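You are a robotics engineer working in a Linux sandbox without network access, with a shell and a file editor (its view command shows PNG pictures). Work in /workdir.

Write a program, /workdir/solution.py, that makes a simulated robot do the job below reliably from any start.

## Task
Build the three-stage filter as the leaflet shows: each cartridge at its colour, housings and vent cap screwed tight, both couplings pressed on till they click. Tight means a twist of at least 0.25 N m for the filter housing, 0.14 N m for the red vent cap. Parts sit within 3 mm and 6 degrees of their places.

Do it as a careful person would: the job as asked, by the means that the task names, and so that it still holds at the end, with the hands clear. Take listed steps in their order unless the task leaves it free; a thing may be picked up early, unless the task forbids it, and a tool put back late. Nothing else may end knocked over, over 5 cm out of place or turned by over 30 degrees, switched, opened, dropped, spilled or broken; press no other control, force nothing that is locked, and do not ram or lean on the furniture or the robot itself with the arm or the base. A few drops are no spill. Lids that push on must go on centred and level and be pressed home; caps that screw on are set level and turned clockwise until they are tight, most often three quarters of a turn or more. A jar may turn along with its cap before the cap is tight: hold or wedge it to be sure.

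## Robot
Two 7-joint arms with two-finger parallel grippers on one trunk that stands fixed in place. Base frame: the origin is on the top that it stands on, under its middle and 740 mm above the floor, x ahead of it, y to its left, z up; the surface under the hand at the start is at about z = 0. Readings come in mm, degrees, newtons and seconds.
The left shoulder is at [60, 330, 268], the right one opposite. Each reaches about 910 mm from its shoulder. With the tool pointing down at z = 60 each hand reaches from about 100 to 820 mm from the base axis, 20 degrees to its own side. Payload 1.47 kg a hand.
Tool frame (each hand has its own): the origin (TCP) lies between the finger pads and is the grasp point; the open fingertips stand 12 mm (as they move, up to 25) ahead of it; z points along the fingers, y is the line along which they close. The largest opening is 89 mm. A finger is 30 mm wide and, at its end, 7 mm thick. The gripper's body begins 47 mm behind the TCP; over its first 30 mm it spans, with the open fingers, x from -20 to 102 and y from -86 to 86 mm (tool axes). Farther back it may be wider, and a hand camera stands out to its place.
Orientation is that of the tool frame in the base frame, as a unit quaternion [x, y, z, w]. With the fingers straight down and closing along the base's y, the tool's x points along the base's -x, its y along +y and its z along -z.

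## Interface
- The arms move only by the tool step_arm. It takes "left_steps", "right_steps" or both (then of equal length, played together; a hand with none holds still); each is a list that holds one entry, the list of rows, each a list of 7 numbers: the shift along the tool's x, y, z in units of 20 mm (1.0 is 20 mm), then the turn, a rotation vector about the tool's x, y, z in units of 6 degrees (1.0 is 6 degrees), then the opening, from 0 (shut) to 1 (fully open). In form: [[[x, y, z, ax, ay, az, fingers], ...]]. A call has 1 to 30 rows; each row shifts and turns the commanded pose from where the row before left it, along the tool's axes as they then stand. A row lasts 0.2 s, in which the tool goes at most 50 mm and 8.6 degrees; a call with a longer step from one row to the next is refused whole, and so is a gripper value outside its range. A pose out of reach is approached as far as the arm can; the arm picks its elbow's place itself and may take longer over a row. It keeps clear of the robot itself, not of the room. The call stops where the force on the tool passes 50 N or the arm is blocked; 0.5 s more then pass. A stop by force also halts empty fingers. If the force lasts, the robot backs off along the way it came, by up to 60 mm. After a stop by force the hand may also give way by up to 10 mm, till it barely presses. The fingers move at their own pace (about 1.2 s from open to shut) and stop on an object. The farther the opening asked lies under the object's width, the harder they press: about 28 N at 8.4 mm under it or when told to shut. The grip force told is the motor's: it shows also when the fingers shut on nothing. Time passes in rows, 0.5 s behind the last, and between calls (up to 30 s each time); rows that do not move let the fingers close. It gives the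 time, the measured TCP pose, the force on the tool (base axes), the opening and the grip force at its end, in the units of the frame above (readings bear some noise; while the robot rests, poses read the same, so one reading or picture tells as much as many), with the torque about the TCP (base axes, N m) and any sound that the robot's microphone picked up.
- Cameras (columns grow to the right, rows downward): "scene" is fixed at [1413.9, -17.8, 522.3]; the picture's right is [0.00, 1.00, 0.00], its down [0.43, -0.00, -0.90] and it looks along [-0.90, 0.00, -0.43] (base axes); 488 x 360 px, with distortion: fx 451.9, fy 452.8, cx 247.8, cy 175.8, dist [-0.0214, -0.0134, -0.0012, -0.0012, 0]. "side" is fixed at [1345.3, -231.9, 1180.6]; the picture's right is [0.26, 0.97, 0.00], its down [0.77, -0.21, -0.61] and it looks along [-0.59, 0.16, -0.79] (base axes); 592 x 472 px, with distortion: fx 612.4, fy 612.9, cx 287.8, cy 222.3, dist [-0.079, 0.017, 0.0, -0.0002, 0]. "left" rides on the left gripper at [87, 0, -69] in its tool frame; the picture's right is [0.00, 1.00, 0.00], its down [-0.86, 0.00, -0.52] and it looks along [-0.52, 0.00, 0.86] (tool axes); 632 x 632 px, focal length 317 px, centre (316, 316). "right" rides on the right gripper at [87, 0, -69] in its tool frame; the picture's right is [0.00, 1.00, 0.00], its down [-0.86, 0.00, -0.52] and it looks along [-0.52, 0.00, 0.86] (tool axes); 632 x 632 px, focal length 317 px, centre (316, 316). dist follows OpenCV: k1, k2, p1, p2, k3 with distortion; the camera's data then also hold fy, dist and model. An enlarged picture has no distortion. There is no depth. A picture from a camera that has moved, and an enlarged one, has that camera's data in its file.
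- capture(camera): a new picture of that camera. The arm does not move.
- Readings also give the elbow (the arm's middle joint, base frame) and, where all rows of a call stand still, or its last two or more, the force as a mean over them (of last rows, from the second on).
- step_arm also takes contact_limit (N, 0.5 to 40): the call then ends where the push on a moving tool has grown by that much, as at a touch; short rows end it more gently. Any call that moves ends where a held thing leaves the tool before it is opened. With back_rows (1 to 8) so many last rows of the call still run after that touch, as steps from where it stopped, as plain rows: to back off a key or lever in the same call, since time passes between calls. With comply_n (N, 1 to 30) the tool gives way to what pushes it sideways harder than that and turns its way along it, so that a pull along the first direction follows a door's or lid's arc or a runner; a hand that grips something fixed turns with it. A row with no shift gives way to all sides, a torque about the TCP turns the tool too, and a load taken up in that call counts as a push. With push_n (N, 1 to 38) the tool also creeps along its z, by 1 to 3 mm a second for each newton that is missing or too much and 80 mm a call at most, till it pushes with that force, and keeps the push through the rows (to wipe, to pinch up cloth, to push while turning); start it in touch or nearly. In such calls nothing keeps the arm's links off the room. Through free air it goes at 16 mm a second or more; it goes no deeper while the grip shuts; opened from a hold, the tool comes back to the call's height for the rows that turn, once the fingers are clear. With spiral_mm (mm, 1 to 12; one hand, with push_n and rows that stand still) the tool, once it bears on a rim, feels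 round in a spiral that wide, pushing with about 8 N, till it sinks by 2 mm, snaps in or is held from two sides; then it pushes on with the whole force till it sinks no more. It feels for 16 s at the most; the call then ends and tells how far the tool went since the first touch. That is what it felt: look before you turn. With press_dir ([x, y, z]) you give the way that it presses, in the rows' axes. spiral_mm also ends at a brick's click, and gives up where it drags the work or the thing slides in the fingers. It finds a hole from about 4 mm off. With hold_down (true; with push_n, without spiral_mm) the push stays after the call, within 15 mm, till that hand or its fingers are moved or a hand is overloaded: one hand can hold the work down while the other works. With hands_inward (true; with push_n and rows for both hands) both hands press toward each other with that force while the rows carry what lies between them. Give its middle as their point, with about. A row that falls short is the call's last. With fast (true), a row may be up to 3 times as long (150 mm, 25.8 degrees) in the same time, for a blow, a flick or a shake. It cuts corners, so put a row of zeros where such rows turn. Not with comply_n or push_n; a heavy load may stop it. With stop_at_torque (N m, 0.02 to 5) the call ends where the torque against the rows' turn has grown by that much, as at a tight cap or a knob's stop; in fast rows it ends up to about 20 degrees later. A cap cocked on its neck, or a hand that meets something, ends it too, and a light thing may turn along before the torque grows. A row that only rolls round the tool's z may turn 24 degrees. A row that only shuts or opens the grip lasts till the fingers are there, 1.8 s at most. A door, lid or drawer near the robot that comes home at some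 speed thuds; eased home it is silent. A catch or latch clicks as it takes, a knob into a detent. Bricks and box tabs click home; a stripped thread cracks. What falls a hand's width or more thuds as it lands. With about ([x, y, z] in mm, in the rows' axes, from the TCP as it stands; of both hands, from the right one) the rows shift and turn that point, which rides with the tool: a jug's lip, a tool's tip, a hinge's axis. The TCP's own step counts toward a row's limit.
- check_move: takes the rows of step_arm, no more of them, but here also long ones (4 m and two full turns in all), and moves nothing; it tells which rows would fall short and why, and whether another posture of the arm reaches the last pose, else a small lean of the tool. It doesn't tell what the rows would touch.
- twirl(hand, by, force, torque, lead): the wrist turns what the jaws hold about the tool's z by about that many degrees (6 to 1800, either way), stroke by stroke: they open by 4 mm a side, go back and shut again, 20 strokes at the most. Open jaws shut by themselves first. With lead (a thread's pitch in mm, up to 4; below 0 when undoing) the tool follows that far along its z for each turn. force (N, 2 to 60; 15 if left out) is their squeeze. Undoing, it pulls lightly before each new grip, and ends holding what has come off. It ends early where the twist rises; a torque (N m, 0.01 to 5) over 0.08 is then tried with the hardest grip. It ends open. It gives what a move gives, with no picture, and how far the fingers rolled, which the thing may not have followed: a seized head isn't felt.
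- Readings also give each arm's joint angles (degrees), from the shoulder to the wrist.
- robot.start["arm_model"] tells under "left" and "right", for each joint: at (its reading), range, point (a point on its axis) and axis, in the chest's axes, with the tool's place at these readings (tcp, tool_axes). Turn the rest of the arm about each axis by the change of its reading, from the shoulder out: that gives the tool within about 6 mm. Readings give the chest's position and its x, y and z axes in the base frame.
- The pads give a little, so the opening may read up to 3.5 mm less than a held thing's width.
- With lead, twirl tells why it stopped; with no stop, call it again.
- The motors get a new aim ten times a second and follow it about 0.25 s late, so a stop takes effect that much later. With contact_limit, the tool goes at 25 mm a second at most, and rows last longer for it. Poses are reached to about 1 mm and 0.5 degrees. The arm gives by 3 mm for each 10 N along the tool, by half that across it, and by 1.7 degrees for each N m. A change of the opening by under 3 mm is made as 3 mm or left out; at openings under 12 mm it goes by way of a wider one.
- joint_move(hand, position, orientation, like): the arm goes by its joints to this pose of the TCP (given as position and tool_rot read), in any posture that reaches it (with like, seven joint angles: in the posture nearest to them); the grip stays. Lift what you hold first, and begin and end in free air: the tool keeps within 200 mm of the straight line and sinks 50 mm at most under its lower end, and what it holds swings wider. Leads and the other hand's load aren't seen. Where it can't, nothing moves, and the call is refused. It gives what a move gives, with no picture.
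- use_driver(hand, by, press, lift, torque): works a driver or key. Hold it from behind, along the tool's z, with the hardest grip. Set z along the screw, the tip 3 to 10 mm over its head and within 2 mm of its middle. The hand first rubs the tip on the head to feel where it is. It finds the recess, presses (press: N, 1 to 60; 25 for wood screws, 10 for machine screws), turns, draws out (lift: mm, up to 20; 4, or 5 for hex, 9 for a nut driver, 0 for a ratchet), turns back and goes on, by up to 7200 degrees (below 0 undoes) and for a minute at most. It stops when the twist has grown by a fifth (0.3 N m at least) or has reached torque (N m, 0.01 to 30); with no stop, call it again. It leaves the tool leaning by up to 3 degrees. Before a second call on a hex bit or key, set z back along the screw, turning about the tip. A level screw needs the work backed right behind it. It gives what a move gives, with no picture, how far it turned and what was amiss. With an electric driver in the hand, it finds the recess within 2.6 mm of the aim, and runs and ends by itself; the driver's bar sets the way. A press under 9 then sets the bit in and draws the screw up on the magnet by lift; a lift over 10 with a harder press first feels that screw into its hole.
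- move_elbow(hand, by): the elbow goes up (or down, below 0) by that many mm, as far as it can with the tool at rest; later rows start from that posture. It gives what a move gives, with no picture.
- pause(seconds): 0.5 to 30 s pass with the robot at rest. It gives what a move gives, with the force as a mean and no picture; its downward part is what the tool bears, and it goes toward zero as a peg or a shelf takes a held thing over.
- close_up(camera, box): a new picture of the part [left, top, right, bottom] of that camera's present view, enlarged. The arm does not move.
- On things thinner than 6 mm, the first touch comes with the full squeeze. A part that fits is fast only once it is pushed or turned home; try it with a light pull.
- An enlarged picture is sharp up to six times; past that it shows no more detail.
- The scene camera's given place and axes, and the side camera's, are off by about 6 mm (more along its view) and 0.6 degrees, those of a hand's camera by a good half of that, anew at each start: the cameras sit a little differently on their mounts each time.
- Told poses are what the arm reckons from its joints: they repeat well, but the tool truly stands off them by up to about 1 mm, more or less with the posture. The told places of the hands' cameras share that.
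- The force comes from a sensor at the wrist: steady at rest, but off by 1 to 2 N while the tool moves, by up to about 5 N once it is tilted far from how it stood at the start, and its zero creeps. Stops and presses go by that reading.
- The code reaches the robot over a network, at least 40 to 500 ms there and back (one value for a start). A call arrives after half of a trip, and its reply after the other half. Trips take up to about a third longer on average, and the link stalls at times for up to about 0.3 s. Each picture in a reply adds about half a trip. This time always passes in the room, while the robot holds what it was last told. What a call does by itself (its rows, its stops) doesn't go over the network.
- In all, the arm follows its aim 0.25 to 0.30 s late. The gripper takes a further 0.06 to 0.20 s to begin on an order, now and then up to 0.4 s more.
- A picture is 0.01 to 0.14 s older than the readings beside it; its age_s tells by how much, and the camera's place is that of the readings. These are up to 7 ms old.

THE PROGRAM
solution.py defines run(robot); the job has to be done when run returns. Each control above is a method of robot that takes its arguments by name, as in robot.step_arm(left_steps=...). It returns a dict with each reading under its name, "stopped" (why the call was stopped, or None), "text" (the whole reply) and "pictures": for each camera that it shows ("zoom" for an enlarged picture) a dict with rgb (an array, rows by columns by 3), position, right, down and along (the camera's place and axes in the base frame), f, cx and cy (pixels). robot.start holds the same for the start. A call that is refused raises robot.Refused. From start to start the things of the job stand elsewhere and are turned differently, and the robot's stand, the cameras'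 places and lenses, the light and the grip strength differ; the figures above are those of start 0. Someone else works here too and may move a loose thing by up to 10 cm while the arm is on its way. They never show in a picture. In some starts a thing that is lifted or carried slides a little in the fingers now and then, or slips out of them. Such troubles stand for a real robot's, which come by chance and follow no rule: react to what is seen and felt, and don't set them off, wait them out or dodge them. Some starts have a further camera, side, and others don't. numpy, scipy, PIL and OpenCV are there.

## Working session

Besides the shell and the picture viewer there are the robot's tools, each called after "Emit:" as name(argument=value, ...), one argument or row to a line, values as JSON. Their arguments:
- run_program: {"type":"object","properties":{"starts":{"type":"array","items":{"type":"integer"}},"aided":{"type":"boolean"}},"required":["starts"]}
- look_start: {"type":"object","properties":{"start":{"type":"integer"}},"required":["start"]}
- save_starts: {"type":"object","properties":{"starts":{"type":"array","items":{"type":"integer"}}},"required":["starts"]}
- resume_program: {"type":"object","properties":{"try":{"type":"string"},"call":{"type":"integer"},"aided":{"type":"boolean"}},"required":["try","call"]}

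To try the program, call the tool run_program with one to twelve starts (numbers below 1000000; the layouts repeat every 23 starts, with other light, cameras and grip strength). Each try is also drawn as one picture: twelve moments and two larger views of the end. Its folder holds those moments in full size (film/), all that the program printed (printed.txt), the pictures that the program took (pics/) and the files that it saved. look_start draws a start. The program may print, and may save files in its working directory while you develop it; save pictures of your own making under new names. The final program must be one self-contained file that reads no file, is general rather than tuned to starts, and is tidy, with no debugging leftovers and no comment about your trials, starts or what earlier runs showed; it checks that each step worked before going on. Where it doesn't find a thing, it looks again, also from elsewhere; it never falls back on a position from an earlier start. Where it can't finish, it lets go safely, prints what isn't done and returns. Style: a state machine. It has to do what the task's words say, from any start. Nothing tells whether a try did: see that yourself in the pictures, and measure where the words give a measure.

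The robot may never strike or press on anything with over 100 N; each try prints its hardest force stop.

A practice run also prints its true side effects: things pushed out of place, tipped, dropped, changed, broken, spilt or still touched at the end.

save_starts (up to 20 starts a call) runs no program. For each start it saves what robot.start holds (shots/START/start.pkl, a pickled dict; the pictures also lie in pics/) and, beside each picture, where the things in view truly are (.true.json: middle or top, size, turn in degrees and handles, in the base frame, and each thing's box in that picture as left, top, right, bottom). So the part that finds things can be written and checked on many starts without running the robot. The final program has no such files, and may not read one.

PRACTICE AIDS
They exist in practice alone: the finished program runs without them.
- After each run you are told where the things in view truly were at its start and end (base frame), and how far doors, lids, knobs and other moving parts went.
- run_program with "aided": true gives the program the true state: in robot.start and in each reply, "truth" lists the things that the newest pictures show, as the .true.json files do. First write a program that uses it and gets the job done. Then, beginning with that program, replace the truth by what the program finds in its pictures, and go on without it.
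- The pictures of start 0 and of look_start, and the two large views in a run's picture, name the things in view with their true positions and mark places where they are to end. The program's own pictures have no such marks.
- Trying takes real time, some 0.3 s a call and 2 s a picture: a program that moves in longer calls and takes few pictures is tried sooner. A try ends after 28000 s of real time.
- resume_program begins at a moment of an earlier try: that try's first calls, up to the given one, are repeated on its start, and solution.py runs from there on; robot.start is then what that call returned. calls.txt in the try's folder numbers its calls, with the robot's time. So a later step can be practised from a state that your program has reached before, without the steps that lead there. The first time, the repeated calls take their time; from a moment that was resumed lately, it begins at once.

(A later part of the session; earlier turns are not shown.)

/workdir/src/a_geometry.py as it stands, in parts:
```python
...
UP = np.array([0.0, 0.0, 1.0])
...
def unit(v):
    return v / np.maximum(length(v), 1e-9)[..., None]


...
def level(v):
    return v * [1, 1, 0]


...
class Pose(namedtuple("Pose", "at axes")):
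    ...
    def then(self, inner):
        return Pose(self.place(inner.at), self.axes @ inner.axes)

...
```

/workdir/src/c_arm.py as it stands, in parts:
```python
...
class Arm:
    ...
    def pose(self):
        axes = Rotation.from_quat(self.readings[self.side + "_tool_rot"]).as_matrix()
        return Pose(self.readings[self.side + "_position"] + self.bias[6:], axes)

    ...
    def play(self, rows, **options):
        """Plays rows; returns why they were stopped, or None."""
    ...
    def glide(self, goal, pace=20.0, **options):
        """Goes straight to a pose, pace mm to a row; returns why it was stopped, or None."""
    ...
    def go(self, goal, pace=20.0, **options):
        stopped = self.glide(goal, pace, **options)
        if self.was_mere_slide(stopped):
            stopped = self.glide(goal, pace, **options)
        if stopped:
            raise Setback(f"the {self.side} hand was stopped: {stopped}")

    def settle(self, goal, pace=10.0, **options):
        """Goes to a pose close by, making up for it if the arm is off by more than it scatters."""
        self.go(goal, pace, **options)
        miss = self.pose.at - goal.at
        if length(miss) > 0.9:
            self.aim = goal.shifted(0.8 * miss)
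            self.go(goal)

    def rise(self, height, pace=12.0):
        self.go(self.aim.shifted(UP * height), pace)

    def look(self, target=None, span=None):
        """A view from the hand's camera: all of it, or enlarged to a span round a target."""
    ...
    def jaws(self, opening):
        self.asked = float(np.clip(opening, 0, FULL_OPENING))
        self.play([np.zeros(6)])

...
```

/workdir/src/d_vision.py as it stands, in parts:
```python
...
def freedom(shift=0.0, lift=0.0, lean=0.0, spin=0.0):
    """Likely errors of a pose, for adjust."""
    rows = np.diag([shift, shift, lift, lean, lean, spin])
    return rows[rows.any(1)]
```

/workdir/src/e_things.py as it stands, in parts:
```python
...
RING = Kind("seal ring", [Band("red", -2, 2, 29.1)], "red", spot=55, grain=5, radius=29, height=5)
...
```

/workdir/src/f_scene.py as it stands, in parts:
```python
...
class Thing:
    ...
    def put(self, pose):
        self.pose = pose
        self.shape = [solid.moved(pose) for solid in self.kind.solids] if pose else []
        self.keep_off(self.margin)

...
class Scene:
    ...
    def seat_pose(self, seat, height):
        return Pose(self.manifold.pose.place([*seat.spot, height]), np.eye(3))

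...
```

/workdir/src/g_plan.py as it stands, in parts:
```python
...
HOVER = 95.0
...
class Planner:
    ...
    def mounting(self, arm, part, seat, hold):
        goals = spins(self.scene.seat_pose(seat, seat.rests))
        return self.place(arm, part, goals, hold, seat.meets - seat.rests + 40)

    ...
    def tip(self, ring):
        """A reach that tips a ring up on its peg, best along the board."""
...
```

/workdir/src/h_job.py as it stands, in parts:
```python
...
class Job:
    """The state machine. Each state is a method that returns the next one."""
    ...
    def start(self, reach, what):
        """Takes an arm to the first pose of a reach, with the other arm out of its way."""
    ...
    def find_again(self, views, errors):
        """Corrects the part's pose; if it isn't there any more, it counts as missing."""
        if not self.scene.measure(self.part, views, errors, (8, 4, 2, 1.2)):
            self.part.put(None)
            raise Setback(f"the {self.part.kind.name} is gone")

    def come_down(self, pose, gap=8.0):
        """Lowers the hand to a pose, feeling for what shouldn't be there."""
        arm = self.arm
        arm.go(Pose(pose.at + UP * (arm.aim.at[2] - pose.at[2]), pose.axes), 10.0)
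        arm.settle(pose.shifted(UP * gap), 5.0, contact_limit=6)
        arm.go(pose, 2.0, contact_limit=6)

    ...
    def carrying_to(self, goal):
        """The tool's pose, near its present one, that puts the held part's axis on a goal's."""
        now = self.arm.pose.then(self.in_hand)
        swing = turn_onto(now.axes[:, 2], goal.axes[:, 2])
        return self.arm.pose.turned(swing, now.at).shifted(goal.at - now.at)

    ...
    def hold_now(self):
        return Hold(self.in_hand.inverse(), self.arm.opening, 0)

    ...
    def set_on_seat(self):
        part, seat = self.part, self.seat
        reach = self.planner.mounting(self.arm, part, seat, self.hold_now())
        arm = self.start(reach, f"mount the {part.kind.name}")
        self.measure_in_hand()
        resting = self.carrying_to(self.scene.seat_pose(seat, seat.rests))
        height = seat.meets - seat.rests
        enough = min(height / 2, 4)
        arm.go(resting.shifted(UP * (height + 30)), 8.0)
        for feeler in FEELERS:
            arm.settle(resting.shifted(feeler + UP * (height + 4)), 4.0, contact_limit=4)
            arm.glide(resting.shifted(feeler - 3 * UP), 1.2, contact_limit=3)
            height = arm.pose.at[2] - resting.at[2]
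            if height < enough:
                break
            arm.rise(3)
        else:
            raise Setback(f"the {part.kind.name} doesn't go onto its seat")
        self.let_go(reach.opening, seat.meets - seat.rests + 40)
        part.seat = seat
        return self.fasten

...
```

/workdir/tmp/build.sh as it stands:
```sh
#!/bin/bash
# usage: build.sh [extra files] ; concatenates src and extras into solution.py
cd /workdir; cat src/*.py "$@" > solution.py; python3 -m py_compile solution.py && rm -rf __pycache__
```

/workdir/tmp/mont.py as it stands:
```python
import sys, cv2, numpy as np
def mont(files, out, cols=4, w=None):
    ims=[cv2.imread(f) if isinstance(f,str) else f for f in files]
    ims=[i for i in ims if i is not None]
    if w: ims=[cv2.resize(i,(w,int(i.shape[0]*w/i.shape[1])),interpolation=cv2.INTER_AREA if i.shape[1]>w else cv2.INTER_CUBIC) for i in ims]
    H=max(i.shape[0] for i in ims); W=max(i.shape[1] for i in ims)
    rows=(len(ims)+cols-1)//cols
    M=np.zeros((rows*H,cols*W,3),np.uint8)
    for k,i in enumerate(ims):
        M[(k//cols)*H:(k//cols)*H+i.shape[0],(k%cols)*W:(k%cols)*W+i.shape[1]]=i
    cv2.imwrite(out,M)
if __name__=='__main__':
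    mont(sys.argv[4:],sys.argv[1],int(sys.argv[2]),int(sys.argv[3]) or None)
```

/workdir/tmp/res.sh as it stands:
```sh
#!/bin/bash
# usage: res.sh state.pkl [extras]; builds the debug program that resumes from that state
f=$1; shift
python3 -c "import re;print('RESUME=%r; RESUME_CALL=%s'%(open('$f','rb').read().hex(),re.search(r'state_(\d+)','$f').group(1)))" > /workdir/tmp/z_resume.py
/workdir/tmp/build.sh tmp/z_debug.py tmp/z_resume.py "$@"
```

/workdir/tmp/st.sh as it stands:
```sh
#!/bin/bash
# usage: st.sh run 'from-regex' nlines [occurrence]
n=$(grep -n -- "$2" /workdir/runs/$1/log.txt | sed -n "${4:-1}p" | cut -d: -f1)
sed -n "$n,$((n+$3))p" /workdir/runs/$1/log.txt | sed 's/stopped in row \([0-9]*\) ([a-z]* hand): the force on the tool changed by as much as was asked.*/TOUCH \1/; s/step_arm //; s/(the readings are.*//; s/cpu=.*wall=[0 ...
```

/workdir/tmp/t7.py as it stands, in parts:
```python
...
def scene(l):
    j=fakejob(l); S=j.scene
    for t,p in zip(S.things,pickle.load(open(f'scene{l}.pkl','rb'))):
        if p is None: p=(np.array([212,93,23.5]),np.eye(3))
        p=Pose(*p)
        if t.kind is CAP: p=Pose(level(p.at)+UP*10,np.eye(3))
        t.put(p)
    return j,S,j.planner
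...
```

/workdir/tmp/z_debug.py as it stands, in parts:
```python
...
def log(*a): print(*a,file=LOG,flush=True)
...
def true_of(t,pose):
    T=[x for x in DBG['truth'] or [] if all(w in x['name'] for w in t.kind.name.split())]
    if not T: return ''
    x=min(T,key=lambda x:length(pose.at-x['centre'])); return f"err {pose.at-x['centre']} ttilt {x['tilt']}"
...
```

```bash
cd /workdir && r=$(ls -d runs/* | tail -1); grep -v joint_move $r/log.txt | cut -c1-150; python3 tmp/mont.py tmp/m.png 4 380 $r/x_2.jpg $r/x_3.jpg $r/x_10.jpg $r/x_40.jpg
```

```text
choose call 133 t=336 cpu=1 wall=262 
    #138 step_arm right [ 528.9 -145.8  131.9] F [-0.4  0.2  0.1] o 66.0  
  001_choose seal ring ok=True sc=0.87 at [ 529.8 -145.5   21.3] tilt 0.0 moved [0.6 0.5 0. ] 0.0 
    #141 step_arm right [ 528.3 -147.1  131.8] F [-0.6  0.1  0.2] o 66.0  
    #142 step_arm right [ 528.2 -146.7   48.8] F [-0.6  0.2  0.2] o 66.0  
    #143 step_arm right [ 528.  -146.3   37.5] F [-0.5  0.3  0.4] o 66.0  
    #144 step_arm right [ 528.1 -146.2   37.9] F [-1.3 -0.2  3. ] o 58.4  
    #145 step_arm right [ 528.3 -146.5   38.6] F [-0.5  0.1  0.3] o 58.4  
grip 58.4 27.1
    #149 step_arm right [ 528.1 -146.4   42.1] F [-0.4  0.3  0.3] o 53.6 stopped in row 2 (right hand): the held thing left the tool; the commanded po
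    #151 step_arm right [ 528.1 -146.3   41.8] F [-0.4  0.4  0.4] o 58.4  
grip 58.4 27.8
    #155 step_arm right [ 529.  -147.2   49.7] F [-0.4  0.4  0.7] o 51.6 stopped in row 5 (right hand): the held thing left the tool; the commanded po
    #157 step_arm right [ 528.7 -147.    51.6] F [-0.6  0.4  0.2] o 51.6  
grip 51.6 0.0
    #161 step_arm right [ 528.6 -146.3   91.7] F [-0.5  0.3  0.3] o 51.6  
grip 51.6 0.0
END 164
```

View /workdir/tmp/m.png

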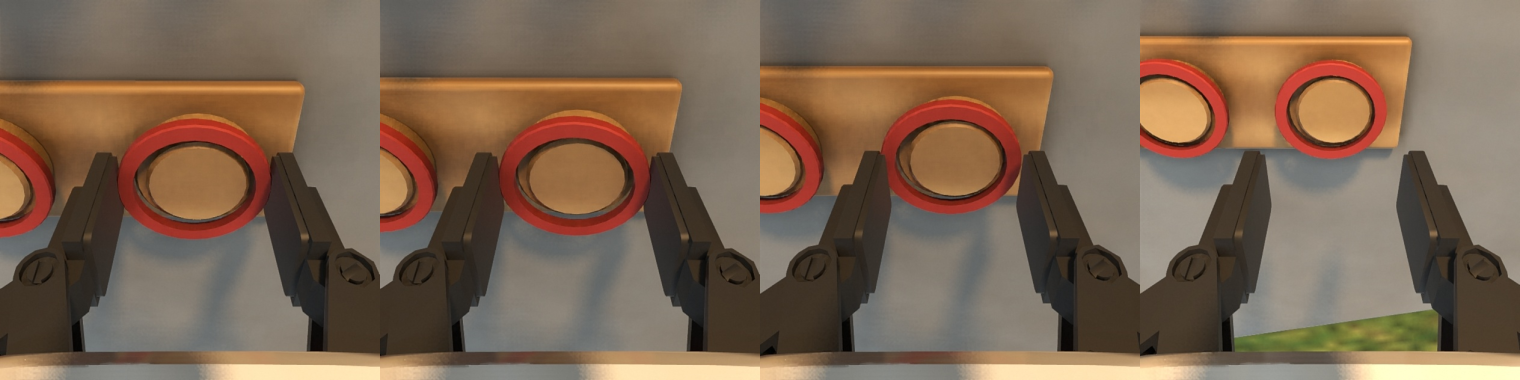

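```bash
cd /workdir && cat > tmp/z_exp.py <<'EOF'

OFFS=[-2.0,0.0,2.0]
def _tip(self):
  for ring,off in zip([p for p in self.scene.parts if p.kind is RING],OFFS):
    self.part=ring
    reach = self.planner.tip(ring)
    arm = self.start(reach, "tip a ring up")
    planned = ring.pose.at
    self.find_again([arm.look(planned, 140)], freedom(shift=4))
    pinch, rolled, shifted = (pose.shifted(ring.pose.at - planned) for pose in reach.poses[-3:])
    toward = unit(level(shifted.at - rolled.at))
    pinch, rolled, shifted = (p.shifted((1.2+off)*toward) for p in (pinch,rolled,shifted))
    log('OFF',off,arm.side)
    self.come_down(pinch, 12.0)
    arm.jaws(52)
    rolled=rolled.shifted(0.8*UP)
    arm.go(rolled, 2.5)
    arm.go(rolled.shifted(6*toward), 2.0)
    arm.go(rolled.shifted(9.5*toward-4.5*UP), 2.0)
    arm.jaws(64)
    arm.rise(HOVER, 8.0)
  return None
Job.tip_ring=_tip
EOF
tmp/res.sh runs/044_start34/state_131.pkl tmp/z_exp.py
```

```text
(no output)
```

Emit:
resume_program(
  try="044_start34",
  call=131,
)

```text
start 34: the program ran to its end; ended at 422 s after 43 calls; force stops 0; side effects: none; picture: runs/049_start34/film.png
truly, at the start (base frame, mm): red seal ring middle [366.0, -100.0, 21.0], turned -15.0 degrees; white sediment cartridge middle [77.0, -168.0, 42.0], turned 14.0 degrees; red seal ring middle [448.0, -123.0, 21.0], turned -15.0 degrees; black carbon cartridge middle [226.0, -52.0, 42.0], turned 143.0 degrees; red seal ring middle [530.0, -146.0, 21.0], turned -15.0 degrees; orange ceramic cartridge middle [187.0, 126.0, 42.0], turned 125.0 degrees; filter housing middle [880.0, -25.0, 29.0], turned 114.0 degrees; filter housing middle [798.0, -168.0, 29.0], turned 122.0 degrees; filter housing middle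 [756.0, -29.0, 29.0], turned -16.0 degrees; blue hose coupling middle [180.0, 36.0, 13.0], turned -136.0 degrees; green hose coupling middle [148.0, -19.0, 24.0], turned 8.0 degrees; red vent cap middle [624.0, -145.0, 10.0], turned 34.0 degrees; filter leaflet middle [416.0, 319.0, 133.0], turned 5.0 degrees; seal board middle [448.0, -123.0, 11.0], turned -15.0 degrees
truly, at the end (base frame, mm): red seal ring middle [367.0, -101.0, 20.0], turned -13.0 degrees; white sediment cartridge middle [77.0, -168.0, 42.0], turned 14.0 degrees; red seal ring middle [438.0, -134.0, 19.0], turned -16.0 degrees; black carbon cartridge middle [226.0, -52.0, 42.0], turned 143.0 degrees; red seal ring middle [533.0, -147.0, 19.0], turned -15.0 degrees; orange ceramic cartridge middle [187.0, 126.0, 42.0], turned 125.0 degrees; filter housing middle [880.0, -25.0, 29.0], turned 114.0 degrees; filter housing middle [798.0, -168.0, 29.0], turned 122.0 degrees; filter housing middle [756.0, -29.0, 29.0], turned -16.0 degrees; blue hose coupling middle [180.0, 36.0, 13.0], turned -136.0 degrees; green hose coupling middle [148.0, -19.0, 24.0], turned 8.0 degrees; red vent cap middle [607.0, 60.0, 56.0], turned 11.0 degrees; seal board middle [441.0, -121.0, 11.0], turned -15.0 degrees; filter leaflet middle [416.0, 319.0, 133.0], turned 5.0 degrees
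```

```bash
cd /workdir && r=$(ls -d runs/* | tail -1); grep -v joint_move $r/log.txt | grep -A9 OFF | grep -v 'o 66\|o 65'| cut -c1-150
```

```text
OFF -2.0 right
    #144 step_arm right [ 527.3 -146.1   37.5] F [-0.6  0.3  0.6] o 58.4  
    #145 step_arm right [ 532.7 -147.3   43.7] F [ 0.7 -0.3  1.4] o 54.5  
    #146 step_arm right [ 538.2 -149.3   42.2] F [0.  0.4 0. ] o 57.6  
    #147 step_arm right [ 541.8 -149.8   39.2] F [-1.5  0.6  2.9] o 58.4  
    #148 step_arm right [ 541.5 -149.7   38.2] F [-0.2  0.3  0.2] o 64.3  
    #149 step_arm right [ 541.5 -150.1  133.1] F [-0.2  0.4  0.1] o 64.3  
--
OFF 0.0 right
    #153 step_arm right [ 444.2 -124.4  131.9] F [-0.4  0.3  0.1] o 64.3  
    #154 step_arm right [ 444.6 -124.4   49.2] F [-0.4  0.1  0.4] o 64.3  
    #155 step_arm right [ 444.5 -124.2   37.2] F [-0.2  0.1  0.5] o 64.3  
    #156 step_arm right [ 444.5 -124.3   37.5] F [-0.4  0.1  0.6] o 58.4  
    #157 step_arm right [ 443.1 -128.6   43. ] F [-0.4  0.4  0.2] o 57.2  
    #158 step_arm right [ 441.5 -134.4   42.3] F [-0.6  0.2  0.2] o 56.8  
    #159 step_arm right [ 440.8 -137.    38.8] F [-0.4  1.   1.7] o 58.4  
    #160 step_arm right [ 440.5 -137.4   38.2] F [-0.5  0.1  0.2] o 64.3  
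    #161 step_arm right [ 440.4 -138.1  132.7] F [-0.4  0.3  0.2] o 64.3  
--
OFF 2.0 right
    #166 step_arm right [360.1 -99.6 131.3] F [-0.4 -0.1  0.1] o 64.3  
    #167 step_arm right [359.9 -99.7  49. ] F [-0.3  0.1  0.4] o 64.3  
    #168 step_arm right [ 359.7 -100.2   37.4] F [-0.2  0.2  0.4] o 64.3  
    #169 step_arm right [ 359.9 -100.1   37.8] F [0.5 0.2 1.7] o 52.4  
    #170 step_arm right [355.  -98.2  42.5] F [-0.6  0.   0.3] o 52.4  
    #171 step_arm right [349.1 -96.9  42.6] F [-0.7  0.   0.2] o 52.4  
    #172 step_arm right [346.  -96.5  37.7] F [-0.6  0.1  0.4] o 52.4  
    #173 step_arm right [346.  -96.4  37.7] F [-0.7  0.1  0.5] o 64.3  
    #174 step_arm right [345.6 -95.9 133.3] F [-0.6  0.1  0.1] o 64.3  
```

```bash
cd /workdir && grep -h -A1 '  manifold' runs/044*/log.txt | grep -v '^--' | grep manifold | cut -c1-230; tmp/st.sh 044_start42 '^fetch call' 50 | grep -v joint_move | cut -c1-140
```

```text
  manifold [ 313.6 -181.8    0. ] -45.09 [[1.68, -2.0, -0.39, 0.01, -0.04, -0.21, -0.13, -0.07, -0.59], [-0.9, -1.95, -3.93, 0.35, -0.01, -0.1, 0.08, 0.07, -0.49]] missing []
  manifold [ 311.  -183.7    0. ] -44.97 [[-1.65, 1.06, 1.79, 0.08, 0.35, -0.27, -0.27, 0.56, 0.33], [-1.04, -0.43, -5.59, 0.19, 0.07, -0.09, 0.27, -0.56, -0.14]] missing []
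  manifold [452.3  37.3   0. ] 0.14 [[-0.36, -1.79, 3.45, -0.14, 0.12, 0.28, 0.02, 0.13, -0.76], [-0.17, -0.23, -2.94, 0.15, -0.1, 0.24, -0.04, -0.14, 0.23]] missing []
  manifold [449.9  40.3   0. ] 0.02 [[-0.67, -0.88, 0.96, -0.2, -0.29, 0.23, -1.22, -1.11, -0.36], [-1.86, -0.97, -4.56, -0.16, 0.05, 0.01, 1.22, 1.11, -0.11]] missing []
  manifold [ 347.9 -146.2    0. ] -44.88 [[-0.25, -1.93, 0.25, 0.46, 0.28, 0.1, 0.09, 0.19, -0.53], [1.63, 0.14, 2.67, 0.03, -0.1, 0.32, -0.1, -0.17, -0.43]] missing []
  manifold [ 346.6 -148.6    0. ] -45.0 [[0.71, -1.09, -0.38, 0.4, 0.17, 0.11, 0.64, 0.35, 0.66], [1.97, 1.08, 1.5, -0.04, 0.22, 0.24, -0.64, -0.35, -0.17]] missing []
  manifold [278.  147.2   0. ] -134.98 [[-1.27, -0.94, -0.34, 0.26, 0.1, 0.13, -0.02, 0.14, -0.88], [1.14, 1.29, 0.26, -0.01, 0.07, -0.46, 0.02, -0.13, -0.61]] missing ['green coupling']
  manifold [276.1 148.3   0. ] -134.92 [[1.39, -0.64, 1.42, 0.31, 0.12, 0.31, 0.54, -0.36, 0.86], [3.29, 1.66, 2.06, 0.01, -0.07, -0.59, -0.54, 0.36, 0.27]] missing ['green coupling']
  manifold [ 346.6 -144.5    0. ] -44.67 [[2.27, -0.65, -0.13, -0.1, -0.34, -0.13, -0.28, -0.16, -0.37], [-1.21, -0.9, -2.81, 0.35, 0.04, -0.33, 0.25, 0.13, -0.65]] missing []
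  manifold [ 346.6 -147.7    0. ] -44.86 [[1.73, -2.67, 2.23, 0.03, -0.24, -0.02, -1.01, 0.91, 0.45], [0.47, 1.98, -6.4, 0.52, 0.04, -0.36, 1.02, -0.91, 0.04]] missing []
  manifold [ 346.6 -147.7    0. ] -44.86 [[1.73, -2.67, 2.23, 0.03, -0.24, -0.02, -1.01, 0.91, 0.45], [0.47, 1.98, -6.4, 0.52, 0.04, -0.36, 1.02, -0.91, 0.04]] missing []
fetch call 83 t=147  vent cap
    #86 right [ 360.  -420.9  127.3] F [0.1 0.1 0. ] o 40.9  
  002_fetch vent cap ok=True sc=0.83 at [ 359.  -421.3   10. ] tilt 0.0 moved [-1.  -0.1  0. ] 0.0 err [0.  0.7 0. ] ttilt 0
    #89 right [ 358.2 -419.9  127.6] F [ 0.4 -0.3  0. ] o 40.9  
    #90 right [ 357.6 -420.2   40.7] F [0.3 0.  0.2] o 40.9  
    #91 right [ 358.5 -419.9   33. ] F [ 0.3 -0.1  0.7] o 40.9  
    #92 right [ 358.4 -419.9   33. ] F [0.4 0.  0.7] o 24.1  
    #93 right [ 357.9 -420.1  128. ] F [0.3 0.  0. ] o 24.1  
set_on_seat call 93 t=167  vent cap
  003_set_on_seat vent cap sc=0.22>0.49 at [ 473.  -244.9  108.9] tilt 0.1 moved [-0.   0.   3.9] 0.0 err [-1.  -1.9  1.9] ttilt 0
    #100 right [ 470.8 -242.8  114.5] F [ 0.4 -0.3  0.6] o 24.1  
    #101 right [ 470.2 -242.8   88. ] F [0.4 0.  0.4] o 24.1  
    #102 right [ 470.6 -242.7   86.2] F [0.1 0.  0.7] o 24.1 TOUCH 4
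    #103 right [ 470.4 -242.7   89.2] F [ 0.4 -0.1  0.2] o 24.1  
    #104 right [ 472.  -242.3   90.2] F [ 0.3 -0.1  0. ] o 24.1  
    #105 right [ 472.4 -242.3   86.4] F [ 0.3 -0.1  1. ] o 24.1 TOUCH 6
    #106 right [ 472.  -242.2   89.4] F [0.5 0.1 0.2] o 24.1  
    #107 right [ 470.9 -241.5   90.4] F [ 0.4 -0.1  0.1] o 24.1  
    #108 right [ 471.8 -241.8   86.2] F [ 0.4 -0.3  0.4] o 24.1 TOUCH 7
    #109 right [ 470.7 -241.7   89. ] F [0.7 0.1 0. ] o 24.1  
    #110 right [ 469.7 -241.5   90.3] F [ 0.5 -0.2  0.2] o 24.1  
    #111 right [ 470.6 -241.6   86.3] F [ 0.5 -0.3  0.5] o 24.1 TOUCH 6
    #112 right [ 470.2 -241.6   89.2] F [0.2 0.1 0.1] o 24.1  
    #113 right [ 469.6 -242.7   90.4] F [ 0.3 -0.1  0.1] o 24.1  
    #114 right [ 470.  -242.4   86.4] F [ 0.1 -0.1  0.8] o 24.1 TOUCH 6
    #115 right [ 469.  -242.6   89.1] F [ 0.5 -0.1  0.1] o 24.1  
    #116 right [ 470.1 -243.7   90.1] F [0.4 0.1 0. ] o 24.1  
    #117 right [ 470.4 -243.4   86.4] F [ 0.  -0.2  0.9] o 24.1 TOUCH 6
    #118 right [ 470.3 -243.4   89.3] F [0.4 0.  0.2] o 24.1  
    #119 right [ 471.6 -244.4   90.4] F [0.4 0.  0.3] o 24.1  
    #120 right [ 471.9 -244.1   86.3] F [ 0.4 -0.1  0.6] o 24.1 TOUCH 6
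    #121 right [ 471.1 -244.3   89.6] F [0.4 0.  0.1] o 24.1  
    #122 right [ 473.4 -243.1   90.4] F [ 0.5 -0.1  0. ] o 24.1  
    #123 right [ 473.6 -243.1   86.4] F [ 0.1 -0.2  0.7] o 24.1 TOUCH 6
    #124 right [ 473.1 -243.1   89.3] F [ 0.4 -0.1  0.1] o 24.1  
    #125 right [ 471.9 -240.9   90.2] F [ 0.2 -0.2 -0.1] o 24.1  
    #126 right [ 472.7 -240.9   86. ] F [0.3 0.1 0.5] o 24.1 TOUCH 7
    #127 right [ 472.7 -240.9   89. ] F [ 0.2 -0.1  0. ] o 24.1  
    #128 right [ 470.6 -241.    90.1] F [ 0.6 -0.3  0.2] o 24.1  
    #129 right [ 471.1 -240.6   86.2] F [0.4 0.1 0.5] o 24.1 TOUCH 6
    #130 right [ 470.9 -240.6   89. ] F [ 0.1 -0.2  0.3] o 24.1  
    #131 right [ 468.9 -240.9   90.2] F [0.3 0.2 0.3] o 24.1  
    #132 right [ 469.3 -240.8   86.2] F [ 0.5 -0.1  0.8] o 24.1 TOUCH 7
    #133 right [ 468.9 -240.7   89.1] F [ 0.6 -0.2  0.4] o 24.1  
    #134 right [ 468.6 -243.3   90.3] F [0.4 0.1 0. ] o 24.1  
```

```bash
cd /workdir && tmp/st.sh 044_start42 '^set_on_seat' 200 | grep -E 'TOUCH|^[a-zA-Z]|_set_|_fetch|twirl|_check' | sed -n '12,48p' | cut -c1-150
```

```text
    #129 right [ 471.1 -240.6   86.2] F [0.4 0.1 0.5] o 24.1 TOUCH 6
    #132 right [ 469.3 -240.8   86.2] F [ 0.5 -0.1  0.8] o 24.1 TOUCH 7
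    #135 right [ 468.6 -242.9   86.3] F [ 0.2 -0.1  0.9] o 24.1 TOUCH 6
    #138 right [ 469.7 -245.1   84.4] F [ 0.1 -0.4  0.6] o 24.1 TOUCH 8
    #141 right [ 470.9 -245.1   85.4] F [ 0.4 -0.1  0.2] o 24.1 TOUCH 6
    #144 right [ 472.9 -244.8   86.1] F [ 0.3 -0.1  0.4] o 24.1 TOUCH 5
SETBACK the vent cap doesn't go onto its seat
recover call 145 t=243  vent cap
put_back call 146 t=248  vent cap
set_aside call 146 t=248  vent cap
  004_set_aside vent cap sc=0.51>0.74 at [260.8 218.8 102.6] tilt 0.1 moved [-0.  -0.  -2.2] 0.0 err [-0.2 -0.2 -0.4] ttilt 1
    #153 right [259.9 220.7  31.2] F [0.5 0.  0.4] o 24.1 TOUCH 14
choose call 155 t=269  
inspect call 155 t=269  vent cap
choose call 167 t=290  
fetch call 167 t=290  vent cap
  006_fetch vent cap ok=True sc=0.82 at [260.4 220.6  10. ] tilt 0.0 moved [-0.1 -0.3  0. ] 0.0 err [-0.6  0.6  0. ] ttilt 0
set_on_seat call 180 t=316  vent cap
  007_set_on_seat vent cap sc=0.68>0.68 at [ 472.7 -244.3  104.6] tilt 0.3 moved [0. 0. 0.] 0.0 err [-0.3  1.7 -0.4] ttilt 1
    #187 right [ 470.5 -243.6   87.2] F [0.4 0.  0.5] o 24.1 TOUCH 7
    #190 right [ 472.4 -243.5   88.1] F [ 0.6 -0.4  0.2] o 24.1 TOUCH 5
    #193 right [ 471.3 -242.4   87.6] F [ 0.2 -0.2  0.4] o 24.1 TOUCH 6
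    #196 right [ 470.  -242.5   86.5] F [ 0.4 -0.1  0.1] o 24.1 TOUCH 7
    #200 right [ 469.  -242.7   85.9] F [ 1.  -0.5 -0.2] o 24.1 TOUCH 6
    #204 right [ 470.1 -244.7   86.9] F [0.3 0.1 0.2] o 24.1 TOUCH 5
    #207 right [ 471.2 -244.5   87.5] F [ 0.4 -0.2  0.3] o 24.1 TOUCH 6
    #210 right [ 473.5 -243.    88. ] F [0.5 0.  0.6] o 24.1 TOUCH 6
    #213 right [ 472.9 -242.1   87.9] F [ 0.4 -0.3  0.5] o 24.1 TOUCH 6
    #216 right [ 471.1 -240.9   87.9] F [0.3 0.  0.6] o 24.1 TOUCH 6
    #219 right [ 469.5 -242.3   86.7] F [ 0.7 -0.4  0.4] o 24.1 TOUCH 7
    #222 right [ 469.6 -243.2   82.3] F [3.5 0.1 0.2] o 24.1 TOUCH 9
screw_tight call 224 t=380  vent cap
    #230 twirl right [ 470.8 -244.7   80.5] F [ 0.6 -0.2  0. ] o 37.1  ['fingers rolled: 360.0', 'strokes: 3'] j7 100.8 
    #231 twirl right [ 470.9 -244.9   80.3] F [ 0.7 -0.1  0.5] o 37.4  ['fingers rolled: 360.0', 'strokes: 3'] j7 101.3 
    #232 twirl right [ 470.7 -245.1   78.7] F [0.5 0.  0.3] o 37.4 the twist at the wrist rose to the torque asked for ['fingers rolled: 310.0', 'stro
check call 234 t=477  vent cap
  008_check vent cap ok=True sc=0.73 at [ 471.6 -244.3   55.4] tilt 0.2 moved [-0.4 -0.  -0.6] 0.2 err [-0.4  0.7 -0.6] ttilt 0
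```

```bash
cd /workdir && ls runs/044_start42/state_*.pkl | tr '\n' ' '; cat > tmp/z_exp.py <<'EOF'

def _seat(self):
    part, seat = self.part, self.seat
    reach = self.planner.mounting(self.arm, part, seat, self.hold_now())
    arm = self.start(reach, f"mount the {part.kind.name}")
    part.put(arm.pose.then(self.in_hand))
    resting = self.carrying_to(self.scene.seat_pose(seat, seat.rests))
    height = seat.meets - seat.rests
    log('resting',resting.at-arm.bias[6:])
    for off in OFFS:
        off=np.array([*off,0.])
        log('OFF',off)
        arm.settle(resting.shifted(off+UP * (height + 10)), 8.0)
        arm.glide(resting.shifted(off - 5 * UP), 1.2, contact_limit=3)
        t0=arm.readings['t']
        arm.play([np.zeros(6)]*2, push_n=PUSH, spiral_mm=5, press_dir=(-UP@arm.aim.axes).tolist())
        t=arm.readings['text']; log('  T %.0f'%(arm.readings['t']-t0),[l for l in t.splitlines() if not re.match(r'(left_|right_|t:|chest|\w+ joints allow)',l)], 'torque',arm.readings[arm.side+'_torque'])
        arm.aim=arm.pose
        arm.rise(height+10,3.0)
        arm.look(arm.pose.at,100); log('   truth',true_of(part,arm.pose.then(self.in_hand)))
    return None
Job.set_on_seat=_seat
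OFFS=[(0,0),(-2,-2),(3,0),(-5,-3)]; PUSH=8
EOF
tmp/res.sh runs/044_start42/state_83.pkl tmp/z_exp.py
```

```text
runs/044_start42/state_1006.pkl runs/044_start42/state_1025.pkl runs/044_start42/state_1036.pkl runs/044_start42/state_1068.pkl runs/044_start42/state_1074.pkl runs/044_start42/state_1080.pkl runs/044_start42/state_1086.pkl runs/044_start42/state_1092.pkl runs/044_start42/state_155.pkl runs/044_start42/state_167.pkl runs/044_start42/state_239.pkl runs/044_start42/state_259.pkl runs/044_start42/state_277.pkl runs/044_start42/state_297.pkl runs/044_start42/state_336.pkl runs/044_start42/state_364.pkl runs/044_start42/state_370.pkl runs/044_start42/state_398.pkl runs/044_start42/state_442.pkl runs/044_start42/state_454.pkl runs/044_start42/state_504.pkl runs/044_start42/state_517.pkl runs/044_start42/state_529.pkl runs/044_start42/state_544.pkl runs/044_start42/state_558.pkl runs/044_start42/state_568.pkl runs/044_start42/state_579.pkl runs/044_start42/state_610.pkl runs/044_start42/state_656.pkl runs/044_start42/state_702.pkl runs/044_start42/state_711.pkl runs/044_start42/state_722.pkl runs/044_start42/state_732.pkl runs/044_start42/state_74.pkl runs/044_start42/state_772.pkl runs/044_start42/state_787.pkl runs/044_start42/state_799.pkl runs/044_start42/state_83.pkl runs/044_start42/state_835.pkl runs/044_start42/state_874.pkl runs/044_start42/state_886.pkl runs/044_start42/state_899.pkl runs/044_start42/state_931.pkl runs/044_start42/state_944.pkl 
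```

Emit:
resume_program(
  try="044_start42",
  call=83,
  aided=true,
)

```text
start 42: the program ran to its end; ended at 235 s after 39 calls; force stops 0; side effects: tri vent is still touched; picture: runs/050_start42/film.png
truly, at the start (base frame, mm): red seal ring middle [245.0, -189.0, 21.0], turned -44.0 degrees; white sediment cartridge middle [106.0, 162.0, 42.0], turned 151.0 degrees; red seal ring middle [306.0, -248.0, 21.0], turned -44.0 degrees; black carbon cartridge middle [101.0, -187.0, 42.0], turned -87.0 degrees; red seal ring middle [368.0, -306.0, 21.0], turned -44.0 degrees; orange ceramic cartridge middle [141.0, -17.0, 42.0], turned 119.0 degrees; filter housing middle [672.0, -436.0, 29.0], turned 89.0 degrees; filter housing middle [550.0, -524.0, 29.0], turned -110.0 degrees; filter housing middle [406.0, -494.0, 29.0], turned -107.0 degrees; blue hose coupling middle [158.0, 104.0, 13.0], turned 102.0 degrees; green hose coupling middle [243.0, 56.0, 13.0], turned 143.0 degrees; red vent cap middle [359.0, -422.0, 10.0], turned 120.0 degrees; filter leaflet middle [565.0, 31.0, 133.0], turned -46.0 degrees; seal board middle [306.0, -248.0, 11.0], turned -44.0 degrees
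truly, at the end (base frame, mm): red seal ring middle [245.0, -189.0, 21.0], turned -44.0 degrees; white sediment cartridge middle [106.0, 162.0, 42.0], turned 151.0 degrees; red seal ring middle [306.0, -248.0, 21.0], turned -44.0 degrees; black carbon cartridge middle [101.0, -187.0, 42.0], turned -87.0 degrees; red seal ring middle [368.0, -306.0, 21.0], turned -44.0 degrees; orange ceramic cartridge middle [141.0, -17.0, 42.0], turned 119.0 degrees; filter housing middle [672.0, -436.0, 29.0], turned 89.0 degrees; filter housing middle [550.0, -524.0, 29.0], turned -110.0 degrees; filter housing middle [406.0, -494.0, 29.0], turned -107.0 degrees; blue hose coupling middle [158.0, 104.0, 13.0], turned 102.0 degrees; green hose coupling middle [243.0, 56.0, 13.0], turned 143.0 degrees; red vent cap middle [471.0, -245.0, 74.0], turned 30.0 degrees; seal board middle [306.0, -248.0, 11.0], turned -44.0 degrees; filter leaflet middle [565.0, 31.0, 133.0], turned -46.0 degrees
```

```bash
cd /workdir && r=$(basename $(ls -d runs/* | tail -1)); tmp/st.sh $r resting 40 | cut -c1-330; grep '  T ' runs/$r/log.txt
```

```text
resting [ 471.1 -243.4   81.9]
OFF [0. 0. 0.]
    #98 right [ 470.4 -243.8   98.2] F [0.3 0.  0.4] o 24.1  
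    #99 right [ 471.7 -244.4   80.5] F [ 0.8 -0.5  1. ] o 24.1 TOUCH 17
    #100 right [ 471.6 -244.5   80.4] F [-0.4  0.   1.3] o 24.1 stopped in row 2 (right hand): it sank and bears again, or is held from two sides; the commanded pose is n
  T 7 ['the right tool went since the first touch: [-0.1, -0.1, -0.1]', 'stopped in row 2 (right hand): it sank and bears again, or is held from two sides; the commanded 
    #101 right [ 471.9 -244.3   96. ] F [ 0.3 -0.3 -0.1] o 24.1  
   truth err [ 1.   0.  -1.8] ttilt 0
OFF [-2. -2.  0.]
    #104 right [ 469.3 -245.5   97.5] F [ 0.6  0.2 -0.1] o 24.1  
    #105 right [ 470.  -245.1   85.6] F [ 0.9 -0.1  0.6] o 24.1 TOUCH 13
    #106 right [ 471.4 -244.3   80.2] F [1.1 0.  0.6] o 24.1 stopped in row 2 (right hand): it sank and bears again, or is held from two sides; the commanded pose is now 
  T 7 ['the right tool went since the first touch: [0.7, 0.3, -4.4]', 'stopped in row 2 (right hand): it sank and bears again, or is held from two sides; the commanded po
    #107 right [ 471.5 -244.    96.2] F [0.2 0.1 0.1] o 24.1  
   truth err [ 1.5  0.1 -2. ] ttilt 0
OFF [3. 0. 0.]
    #110 right [ 474.  -242.5   97.4] F [ 0.6 -0.2  0.1] o 24.1  
    #111 right [ 473.8 -244.4   98.2] F [ 0.3 -0.3  0.2] o 24.1  
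    #112 right [ 474.9 -244.3   86. ] F [0.2 0.  0.7] o 24.1 TOUCH 13
    #113 right [ 471.3 -244.3   80.2] F [ 0.9 -0.2  1.3] o 24.1 stopped in row 2 (right hand): it sank and bears again, or is held from two sides; the commanded pose is n
  T 6 ['the right tool went since the first touch: [-3.9, -0.2, -6.0]', 'stopped in row 2 (right hand): it sank and bears again, or is held from two sides; the commanded 
    #114 right [ 471.3 -244.5   96.3] F [ 0.1 -0.3 -0.1] o 24.1  
   truth err [ 0.4 -0.4 -1.6] ttilt 0
OFF [-5. -3.  0.]
    #117 right [ 466.5 -246.    97.8] F [0.3 0.  0.2] o 24.1  
    #118 right [ 466.2 -246.1   86. ] F [-0.1 -0.1  0.4] o 24.1 TOUCH 13
    #119 right [ 470.9 -244.7   80.1] F [0.3 0.  0.4] o 24.1 stopped in row 2 (right hand): it sank and bears again, or is held from two sides; the commanded pose is now 
  T 6 ['the right tool went since the first touch: [3.9, 1.2, -5.7]', 'stopped in row 2 (right hand): it sank and bears again, or is held from two sides; the commanded po
    #120 right [ 470.8 -244.9   95.7] F [ 0.2 -0.1  0. ] o 24.1  
   truth err [ 1.1 -0.6 -1.3] ttilt 0
END 122
  T 7 ['the right tool went since the first touch: [-0.1, -0.1, -0.1]', 'stopped in row 2 (right hand): it sank and bears again, or is held from two sides; the commanded pose is now the measured one'] torque [0.0, 0.01, 0.0]
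  T 7 ['the right tool went since the first touch: [0.7, 0.3, -4.4]', 'stopped in row 2 (right hand): it sank and bears again, or is held from two sides; the commanded pose is now the measured one'] torque [-0.06, 0.08, 0.03]
  T 6 ['the right tool went since the first touch: [-3.9, -0.2, -6.0]', 'stopped in row 2 (right hand): it sank and bears again, or is held from two sides; the commanded pose is now the measured one'] torque [0.01, 0.02, 0.01]
  T 6 ['the right tool went since the first touch: [3.9, 1.2, -5.7]', 'stopped in row 2 (right hand): it sank and bears again, or is held from two sides; the commanded pose is now the measured one'] torque [0.0, 0.06, 0.02]
```

```bash
cd /workdir && tmp/st.sh 044_start42 '^fetch call 1036' 45 | grep -v joint_move | cut -c1-150; tmp/st.sh 044_start34 '^fetch call 9[0-9][0-9]' 50 | grep -v joint_move | cut -c1-150
```

```text
fetch call 1036 t=2310  green coupling
    #1044 right [261.5 219.9 127.2] F [0.1 0.  1.3] o 42.0  
  079_fetch green coupling ok=True sc=0.40 at [260.4 218.1  12.5] tilt 90.0 moved [-0.  -1.4  0. ] 1.3 err [ 0.4 -0.9 -0.5] ttilt 90
    #1047 right [261.  219.6 127. ] F [0.2 0.1 1.2] o 42.0  
    #1048 right [260.6 219.7  39.6] F [0.1 0.  1.3] o 42.0  
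    #1049 right [260.6 219.5  31.4] F [ 0.1 -0.2  1.3] o 42.0  
    #1050 right [260.6 219.4  31.5] F [0.1 0.  1.2] o 24.5  
    #1051 right [260.3 219.6 127.1] F [0.4 0.  1. ] o 24.5  
set_on_seat call 1051 t=2344  green coupling
  080_set_on_seat green coupling sc=0.12>0.30 at [ 479.5 -293.   111.8] tilt 0.1 moved [-1.4  5.2 -7.5] 0.0 err [ 0.5  3.  -9.2] ttilt 2
    #1057 right [ 484.6 -320.3  115.8] F [-0.2  0.   0.5] o 24.5  
    #1058 right [ 485.2 -320.    89.6] F [-0.2 -0.3  0.5] o 24.5  
    #1059 right [ 485.  -319.9   77.8] F [-0.4 -0.2  0.5] o 24.5  
    #1060 right [ 484.8 -319.8   77.8] F [-0.3 -0.1  0.7] o 34.3  
    #1061 right [ 485.  -320.4  123.1] F [-0.1  0.1  0.6] o 34.3  
press_coupling call 1061 t=2361  green coupling
    #1064 right [ 480.7 -297.4  140.4] F [ 0.7 -0.7  1.5] o 38.5  
    #1065 right [ 479.4 -296.5  140.4] F [ 0.7 -0.5  1.5] o 38.5  
    #1066 right [ 480.2 -296.9   96.3] F [ 1.6 -2.1  2.8] o 38.8 TOUCH 11
SETBACK the right hand was stopped: TOUCH 11
recover call 1066 t=2372  green coupling
    #1067 right [ 479.3 -296.    95.3] F [ 1.1 -0.3  1.4] o 48.6  
    #1068 right [ 480.2 -296.1  190.5] F [ 0.7 -0.5  1.3] o 48.6  
choose call 1068 t=2378  
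press_coupling call 1068 t=2378  green coupling
    #1070 right [ 480.3 -297.3  141. ] F [ 0.9 -0.5  1.6] o 38.1  
    #1071 right [ 479.2 -296.1  141.2] F [ 0.9 -0.6  1.5] o 38.1  
    #1072 right [ 479.9 -296.9   97.4] F [ 0.  -2.3  3.8] o 38.5 TOUCH 11
SETBACK the right hand was stopped: TOUCH 11
recover call 1072 t=2386  green coupling
    #1073 right [ 479.4 -295.9   97.4] F [ 0.9 -0.4  1.5] o 48.3  
    #1074 right [ 478.5 -296.6  192.5] F [ 1.  -0.4  1.8] o 48.3  
choose call 1074 t=2393  
fetch call 936 t=2195  green coupling
    #939 right [147.4 -19.5 126.6] F [0.1 0.5 1. ] o 41.2  
  070_fetch green coupling ok=True sc=0.39 at [147.9 -18.6  23.5] tilt 0.0 moved [0.6 0.8 0. ] 0.0 err [-0.1  0.4 -0.5] ttilt 0
    #942 right [146.4 -19.8 126.5] F [0.2 0.8 1.2] o 41.2  
    #943 right [146.6 -19.9  40.1] F [0.5 1.  1. ] o 41.2  
    #944 right [146.5 -20.   32.2] F [0.4 0.8 1.2] o 41.2  
    #945 right [146.4 -20.1  32.3] F [0.4 0.8 1.3] o 24.8  
    #946 right [146.4 -20.2 127. ] F [0.7 0.6 0.8] o 24.8  
set_on_seat call 946 t=2220  green coupling
  071_set_on_seat green coupling sc=0.36>0.36 at [650.9  29.8 119.5] tilt 0.0 moved [0. 0. 0.] 0.0 err [ 1.9  0.8 -0.5] ttilt 0
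    #953 right [648.3  27.1 118.3] F [0.5 0.6 0.9] o 24.8  
    #954 right [648.4  27.4  92.3] F [0.5 0.7 0.7] o 24.8  
    #955 right [649.   27.3  85. ] F [1.8 1.  1.1] o 24.8 TOUCH 10
    #956 right [648.2  27.4  85.4] F [0.5 0.8 1. ] o 34.8  
    #957 right [648.4  26.2 129.5] F [0.6 0.6 1. ] o 34.8  
press_coupling call 957 t=2241  green coupling
    #959 right [649.8  27.8 140.3] F [0.5 0.7 1. ] o 37.6  
    #960 right [648.9  27.4 140.3] F [0.5 0.8 0.9] o 37.6  
    #961 right [649.2  27.4 103.9] F [1.6 1.2 2.8] o 37.6 TOUCH 10
SETBACK the right hand was stopped: TOUCH 10
recover call 961 t=2248  green coupling
    #962 right [648.9  27.5 102.6] F [0.6 0.7 1. ] o 47.6  
    #963 right [648.8  27.4 199.5] F [0.5 0.7 0.8] o 47.6  
choose call 963 t=2256  
press_coupling call 963 t=2256  green coupling
    #965 right [650.1  29.  140.7] F [0.5 0.6 0.8] o 37.6  
    #966 right [648.8  26.9 141.1] F [0.6 0.8 0.9] o 37.6  
    #967 right [648.7  27.   90.6] F [0.5 0.8 1. ] o 37.6  
    #968 right [648.7  27.1  82.6] F [0.6 0.9 1.1] o 37.6  
    #969 right [648.5  27.1  82.3] F [0.5 0.7 0.8] o 0.0  
    #970 right [648.7  27.1  81. ] F [0.4 0.8 0.7] o 0.0  
    #971 right [648.7  27.4  79.4] F [0.4 0.7 0.7] o 0.0  
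    #972 right [649.   27.5  79.4] F [0.2 0.7 2.5] o 0.0  
    #973 right [649.   27.5  79.4] F [-1.7 -0.6  5.9] o 0.0  
    #974 right [648.9  27.5  79.4] F [-1.1 -0.3  8. ] o 0.0  
    #975 right [648.9  27.5  79.4] F [-1.9 -0.9  9.3] o 0.0  
    #976 right [648.9  27.5  79.4] F [-1.7 -0.9 11. ] o 0.0  
    #977 right [648.9  27.4  79.4] F [-2.5 -0.3 12.3] o 0.0  
    #978 right [648.8  27.4  79.3] F [-1.6 -1.  14. ] o 0.0  
    #979 right [648.3  27.1  79.4] F [3.4 3.1 7.8] o 0.0  
    #980 right [648.   26.9  79.3] F [1.4 1.1 5.4] o 0.0  
    #981 right [647.9  26.8  79.3] F [2.2 1.6 4.1] o 0.0  
    #982 right [647.8  26.8  79.3] F [1.1 1.3 3.7] o 0.0  
```

```bash
cd /workdir && tmp/st.sh 044_start42 '^set_on_seat call 95' 70 | grep -v joint_move | cut -c1-110 | awk '{printf "%s\n",$0}' | sed 's/ right / /; s/ left / /' | head -64
```

```text
set_on_seat call 954 t=2173  blue coupling
  075_set_on_seat blue coupling sc=0.04>0.10 at [195.5 -13.7 119.9] tilt 1.0 moved [0.5 0.3 0.5] 1.1 err [-0.5
    #960 [213.1  -6.4 106.7] F [ 1.9 -1.9  0.1] o 24.1  
    #961 [213.7  -6.7  80.8] F [ 2.  -1.8  0.2] o 24.1  
    #962 [213.7  -6.2  74.7] F [ 1.9 -1.4  0.5] o 24.1 TOUCH 8
    #963 [213.3  -6.3  78.2] F [ 1.7 -1.7  0.2] o 24.1  
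    #964 [214.8  -6.2  79.2] F [ 2.  -2.   0.2] o 24.1  
    #965 [214.5  -5.9  74.8] F [ 1.8 -1.6  1.2] o 24.1 TOUCH 7
    #966 [214.7  -7.2  77.6] F [ 1.9 -1.8  0.5] o 24.1  
    #967 [213.4  -6.1  78.6] F [ 1.9 -2.   0.1] o 24.1  
    #968 [214.5  -5.1  78.3] F [ 1.9 -1.9  0.3] o 24.1  
    #969 [213.9  -5.5  73. ] F [ 1.5 -1.9  0.8] o 24.1 TOUCH 7
    #970 [214.8  -5.1  72.6] F [ 1.9 -1.8  0.1] o 34.3  
    #971 [214.9  -4.5 117.8] F [ 1.8 -1.6  0.4] o 34.3  
press_coupling call 971 t=2199  blue coupling
    #974 [196.1 -15.3 140.2] F [ 0.7 -0.3 -0.3] o 38.5  
    #975 [197.5 -16.3 140.4] F [ 0.6 -0.5 -0.7] o 38.5  
    #976 [196.8 -16.4  89.5] F [ 0.5 -0.5 -0.1] o 38.5  
    #977 [196.9 -16.3  81.3] F [ 0.5 -0.2 -0.2] o 38.5  
    #978 [196.5 -16.   81.4] F [-1.2  1.4  0.4] o 25.2  
    #979 [196.5 -16.   81. ] F [-0.8  2.2  3.2] o 25.2  
    #980 [196.6 -15.8  80.6] F [-1.1  1.1  4.9] o 25.2  
    #981 [196.6 -15.8  80.1] F [-1.4  2.   6.6] o 25.2  
    #982 [196.6 -15.9  79.6] F [-1.9  3.2  9.2] o 25.2  
    #983 [196.4 -15.7  76.8] F [0.3 0.2 5.1] o 25.2  
    #984 [196.2 -15.9  75.8] F [0.4 0.5 6.9] o 25.2  
    #985 [196.3 -15.6  75.2] F [ 0.   2.2 10.1] o 25.2  
    #986 [196.3 -15.5  74.9] F [-0.6  1.3 12.1] o 25.2  
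    #987 [196.2 -15.4  74.9] F [ 1.9 -3.9  0.1] o 25.2  
    #988 [195.1 -12.7  72.9] F [ 0.7 -0.8 -0.5] o 38.1  
    #989 [197.7 -16.   94.2] F [ 0.7 -0.6 -0.7] o 38.1  
    #990 [197.4 -15.8  93.3] F [ 0.6 -0.4 -0.6] o 38.1  
    #991 [197.4 -15.8  93.3] F [ 0.5 -0.2 -0.5] o 20.6  
    #992 [197.4 -15.8  93.3] F [-0.1  0.8  2.3] o 20.6  
    #993 [197.4 -15.9  93.3] F [-0.6  2.7  6.9] o 20.6  
    #994 [197.5 -15.8  93.3] F [-0.9  2.2  8.3] o 20.6  
    #995 [197.4 -15.9  93.1] F [ 0.2  3.7 12.4] o 20.6  
    #996 [197.4 -15.8  92.9] F [ 0.   3.1 13.4] o 20.6  
    #997 [197.1 -16.1  92.4] F [-0.3  2.8 16.9] o 20.6  
    #998 [197.2 -16.1  91.9] F [-0.5  2.4 18.6] o 20.6  
    #999 [197.3 -15.9  92.1] F [-0.9  3.1 20.8] o 20.6  
    #1000 [197.5 -16.   91.7] F [-1.5  2.8 23.9] o 20.6  
    #1001 [197.6 -15.9  91.2] F [-0.2  2.7 25.3] o 20.6  
    #1002 [197.3 -15.8  87.5] F [ 0.7  0.  20. ] o 20.6  heard: snap 
    #1003 [197.2 -15.6  87.5] F [ 3.7 -6.4  6.3] o 20.6  
    #1004 [197.3 -15.6  87.5] F [ 2.9 -8.4  0.4] o 20.6  
    #1005 [197.2 -15.5  87.4] F [ 0.5 -0.9 -0.3] o 37.4  
    #1006 [195.2 -11.  179.6] F [ 0.4 -0.5 -0.7] o 37.4  
choose call 1006 t=2248  
  plan green coupling slant 90 stop [260.  220.   12.5] 2s
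fetch call 1006 t=2248  green coupling
    #1010 [243.   56.2 122.4] F [ 0.7 -0.6 -0.4] o 62.6  
  076_fetch green coupling ok=True sc=0.70 at [242.1  56.6  12.5] tilt 90.0 moved [-0.8  0.2  0. ] 1.8 err [-0
    #1013 [243.2  55.3 122.2] F [ 0.2 -0.9 -0.4] o 62.6  
    #1014 [242.9  55.8  34.8] F [ 0.6 -0.6 -0.5] o 62.6  
    #1015 [243.2  55.5  27.2] F [ 0.5 -0.3 -0.4] o 62.6  
    #1016 [243.2  55.5  27.3] F [ 0.7 -0.3 -0.3] o 46.9  
    #1017 [242.4  55.6 122.1] F [ 0.6 -0.4 -1. ] o 46.9  
set_aside call 1017 t=2275  green coupling
  077_set_aside green coupling sc=0.52>0.72 at [259.8 219.1 107.1] tilt 89.8 moved [ 1.7 -1.7 -0.4] 0.0 err [ 
```

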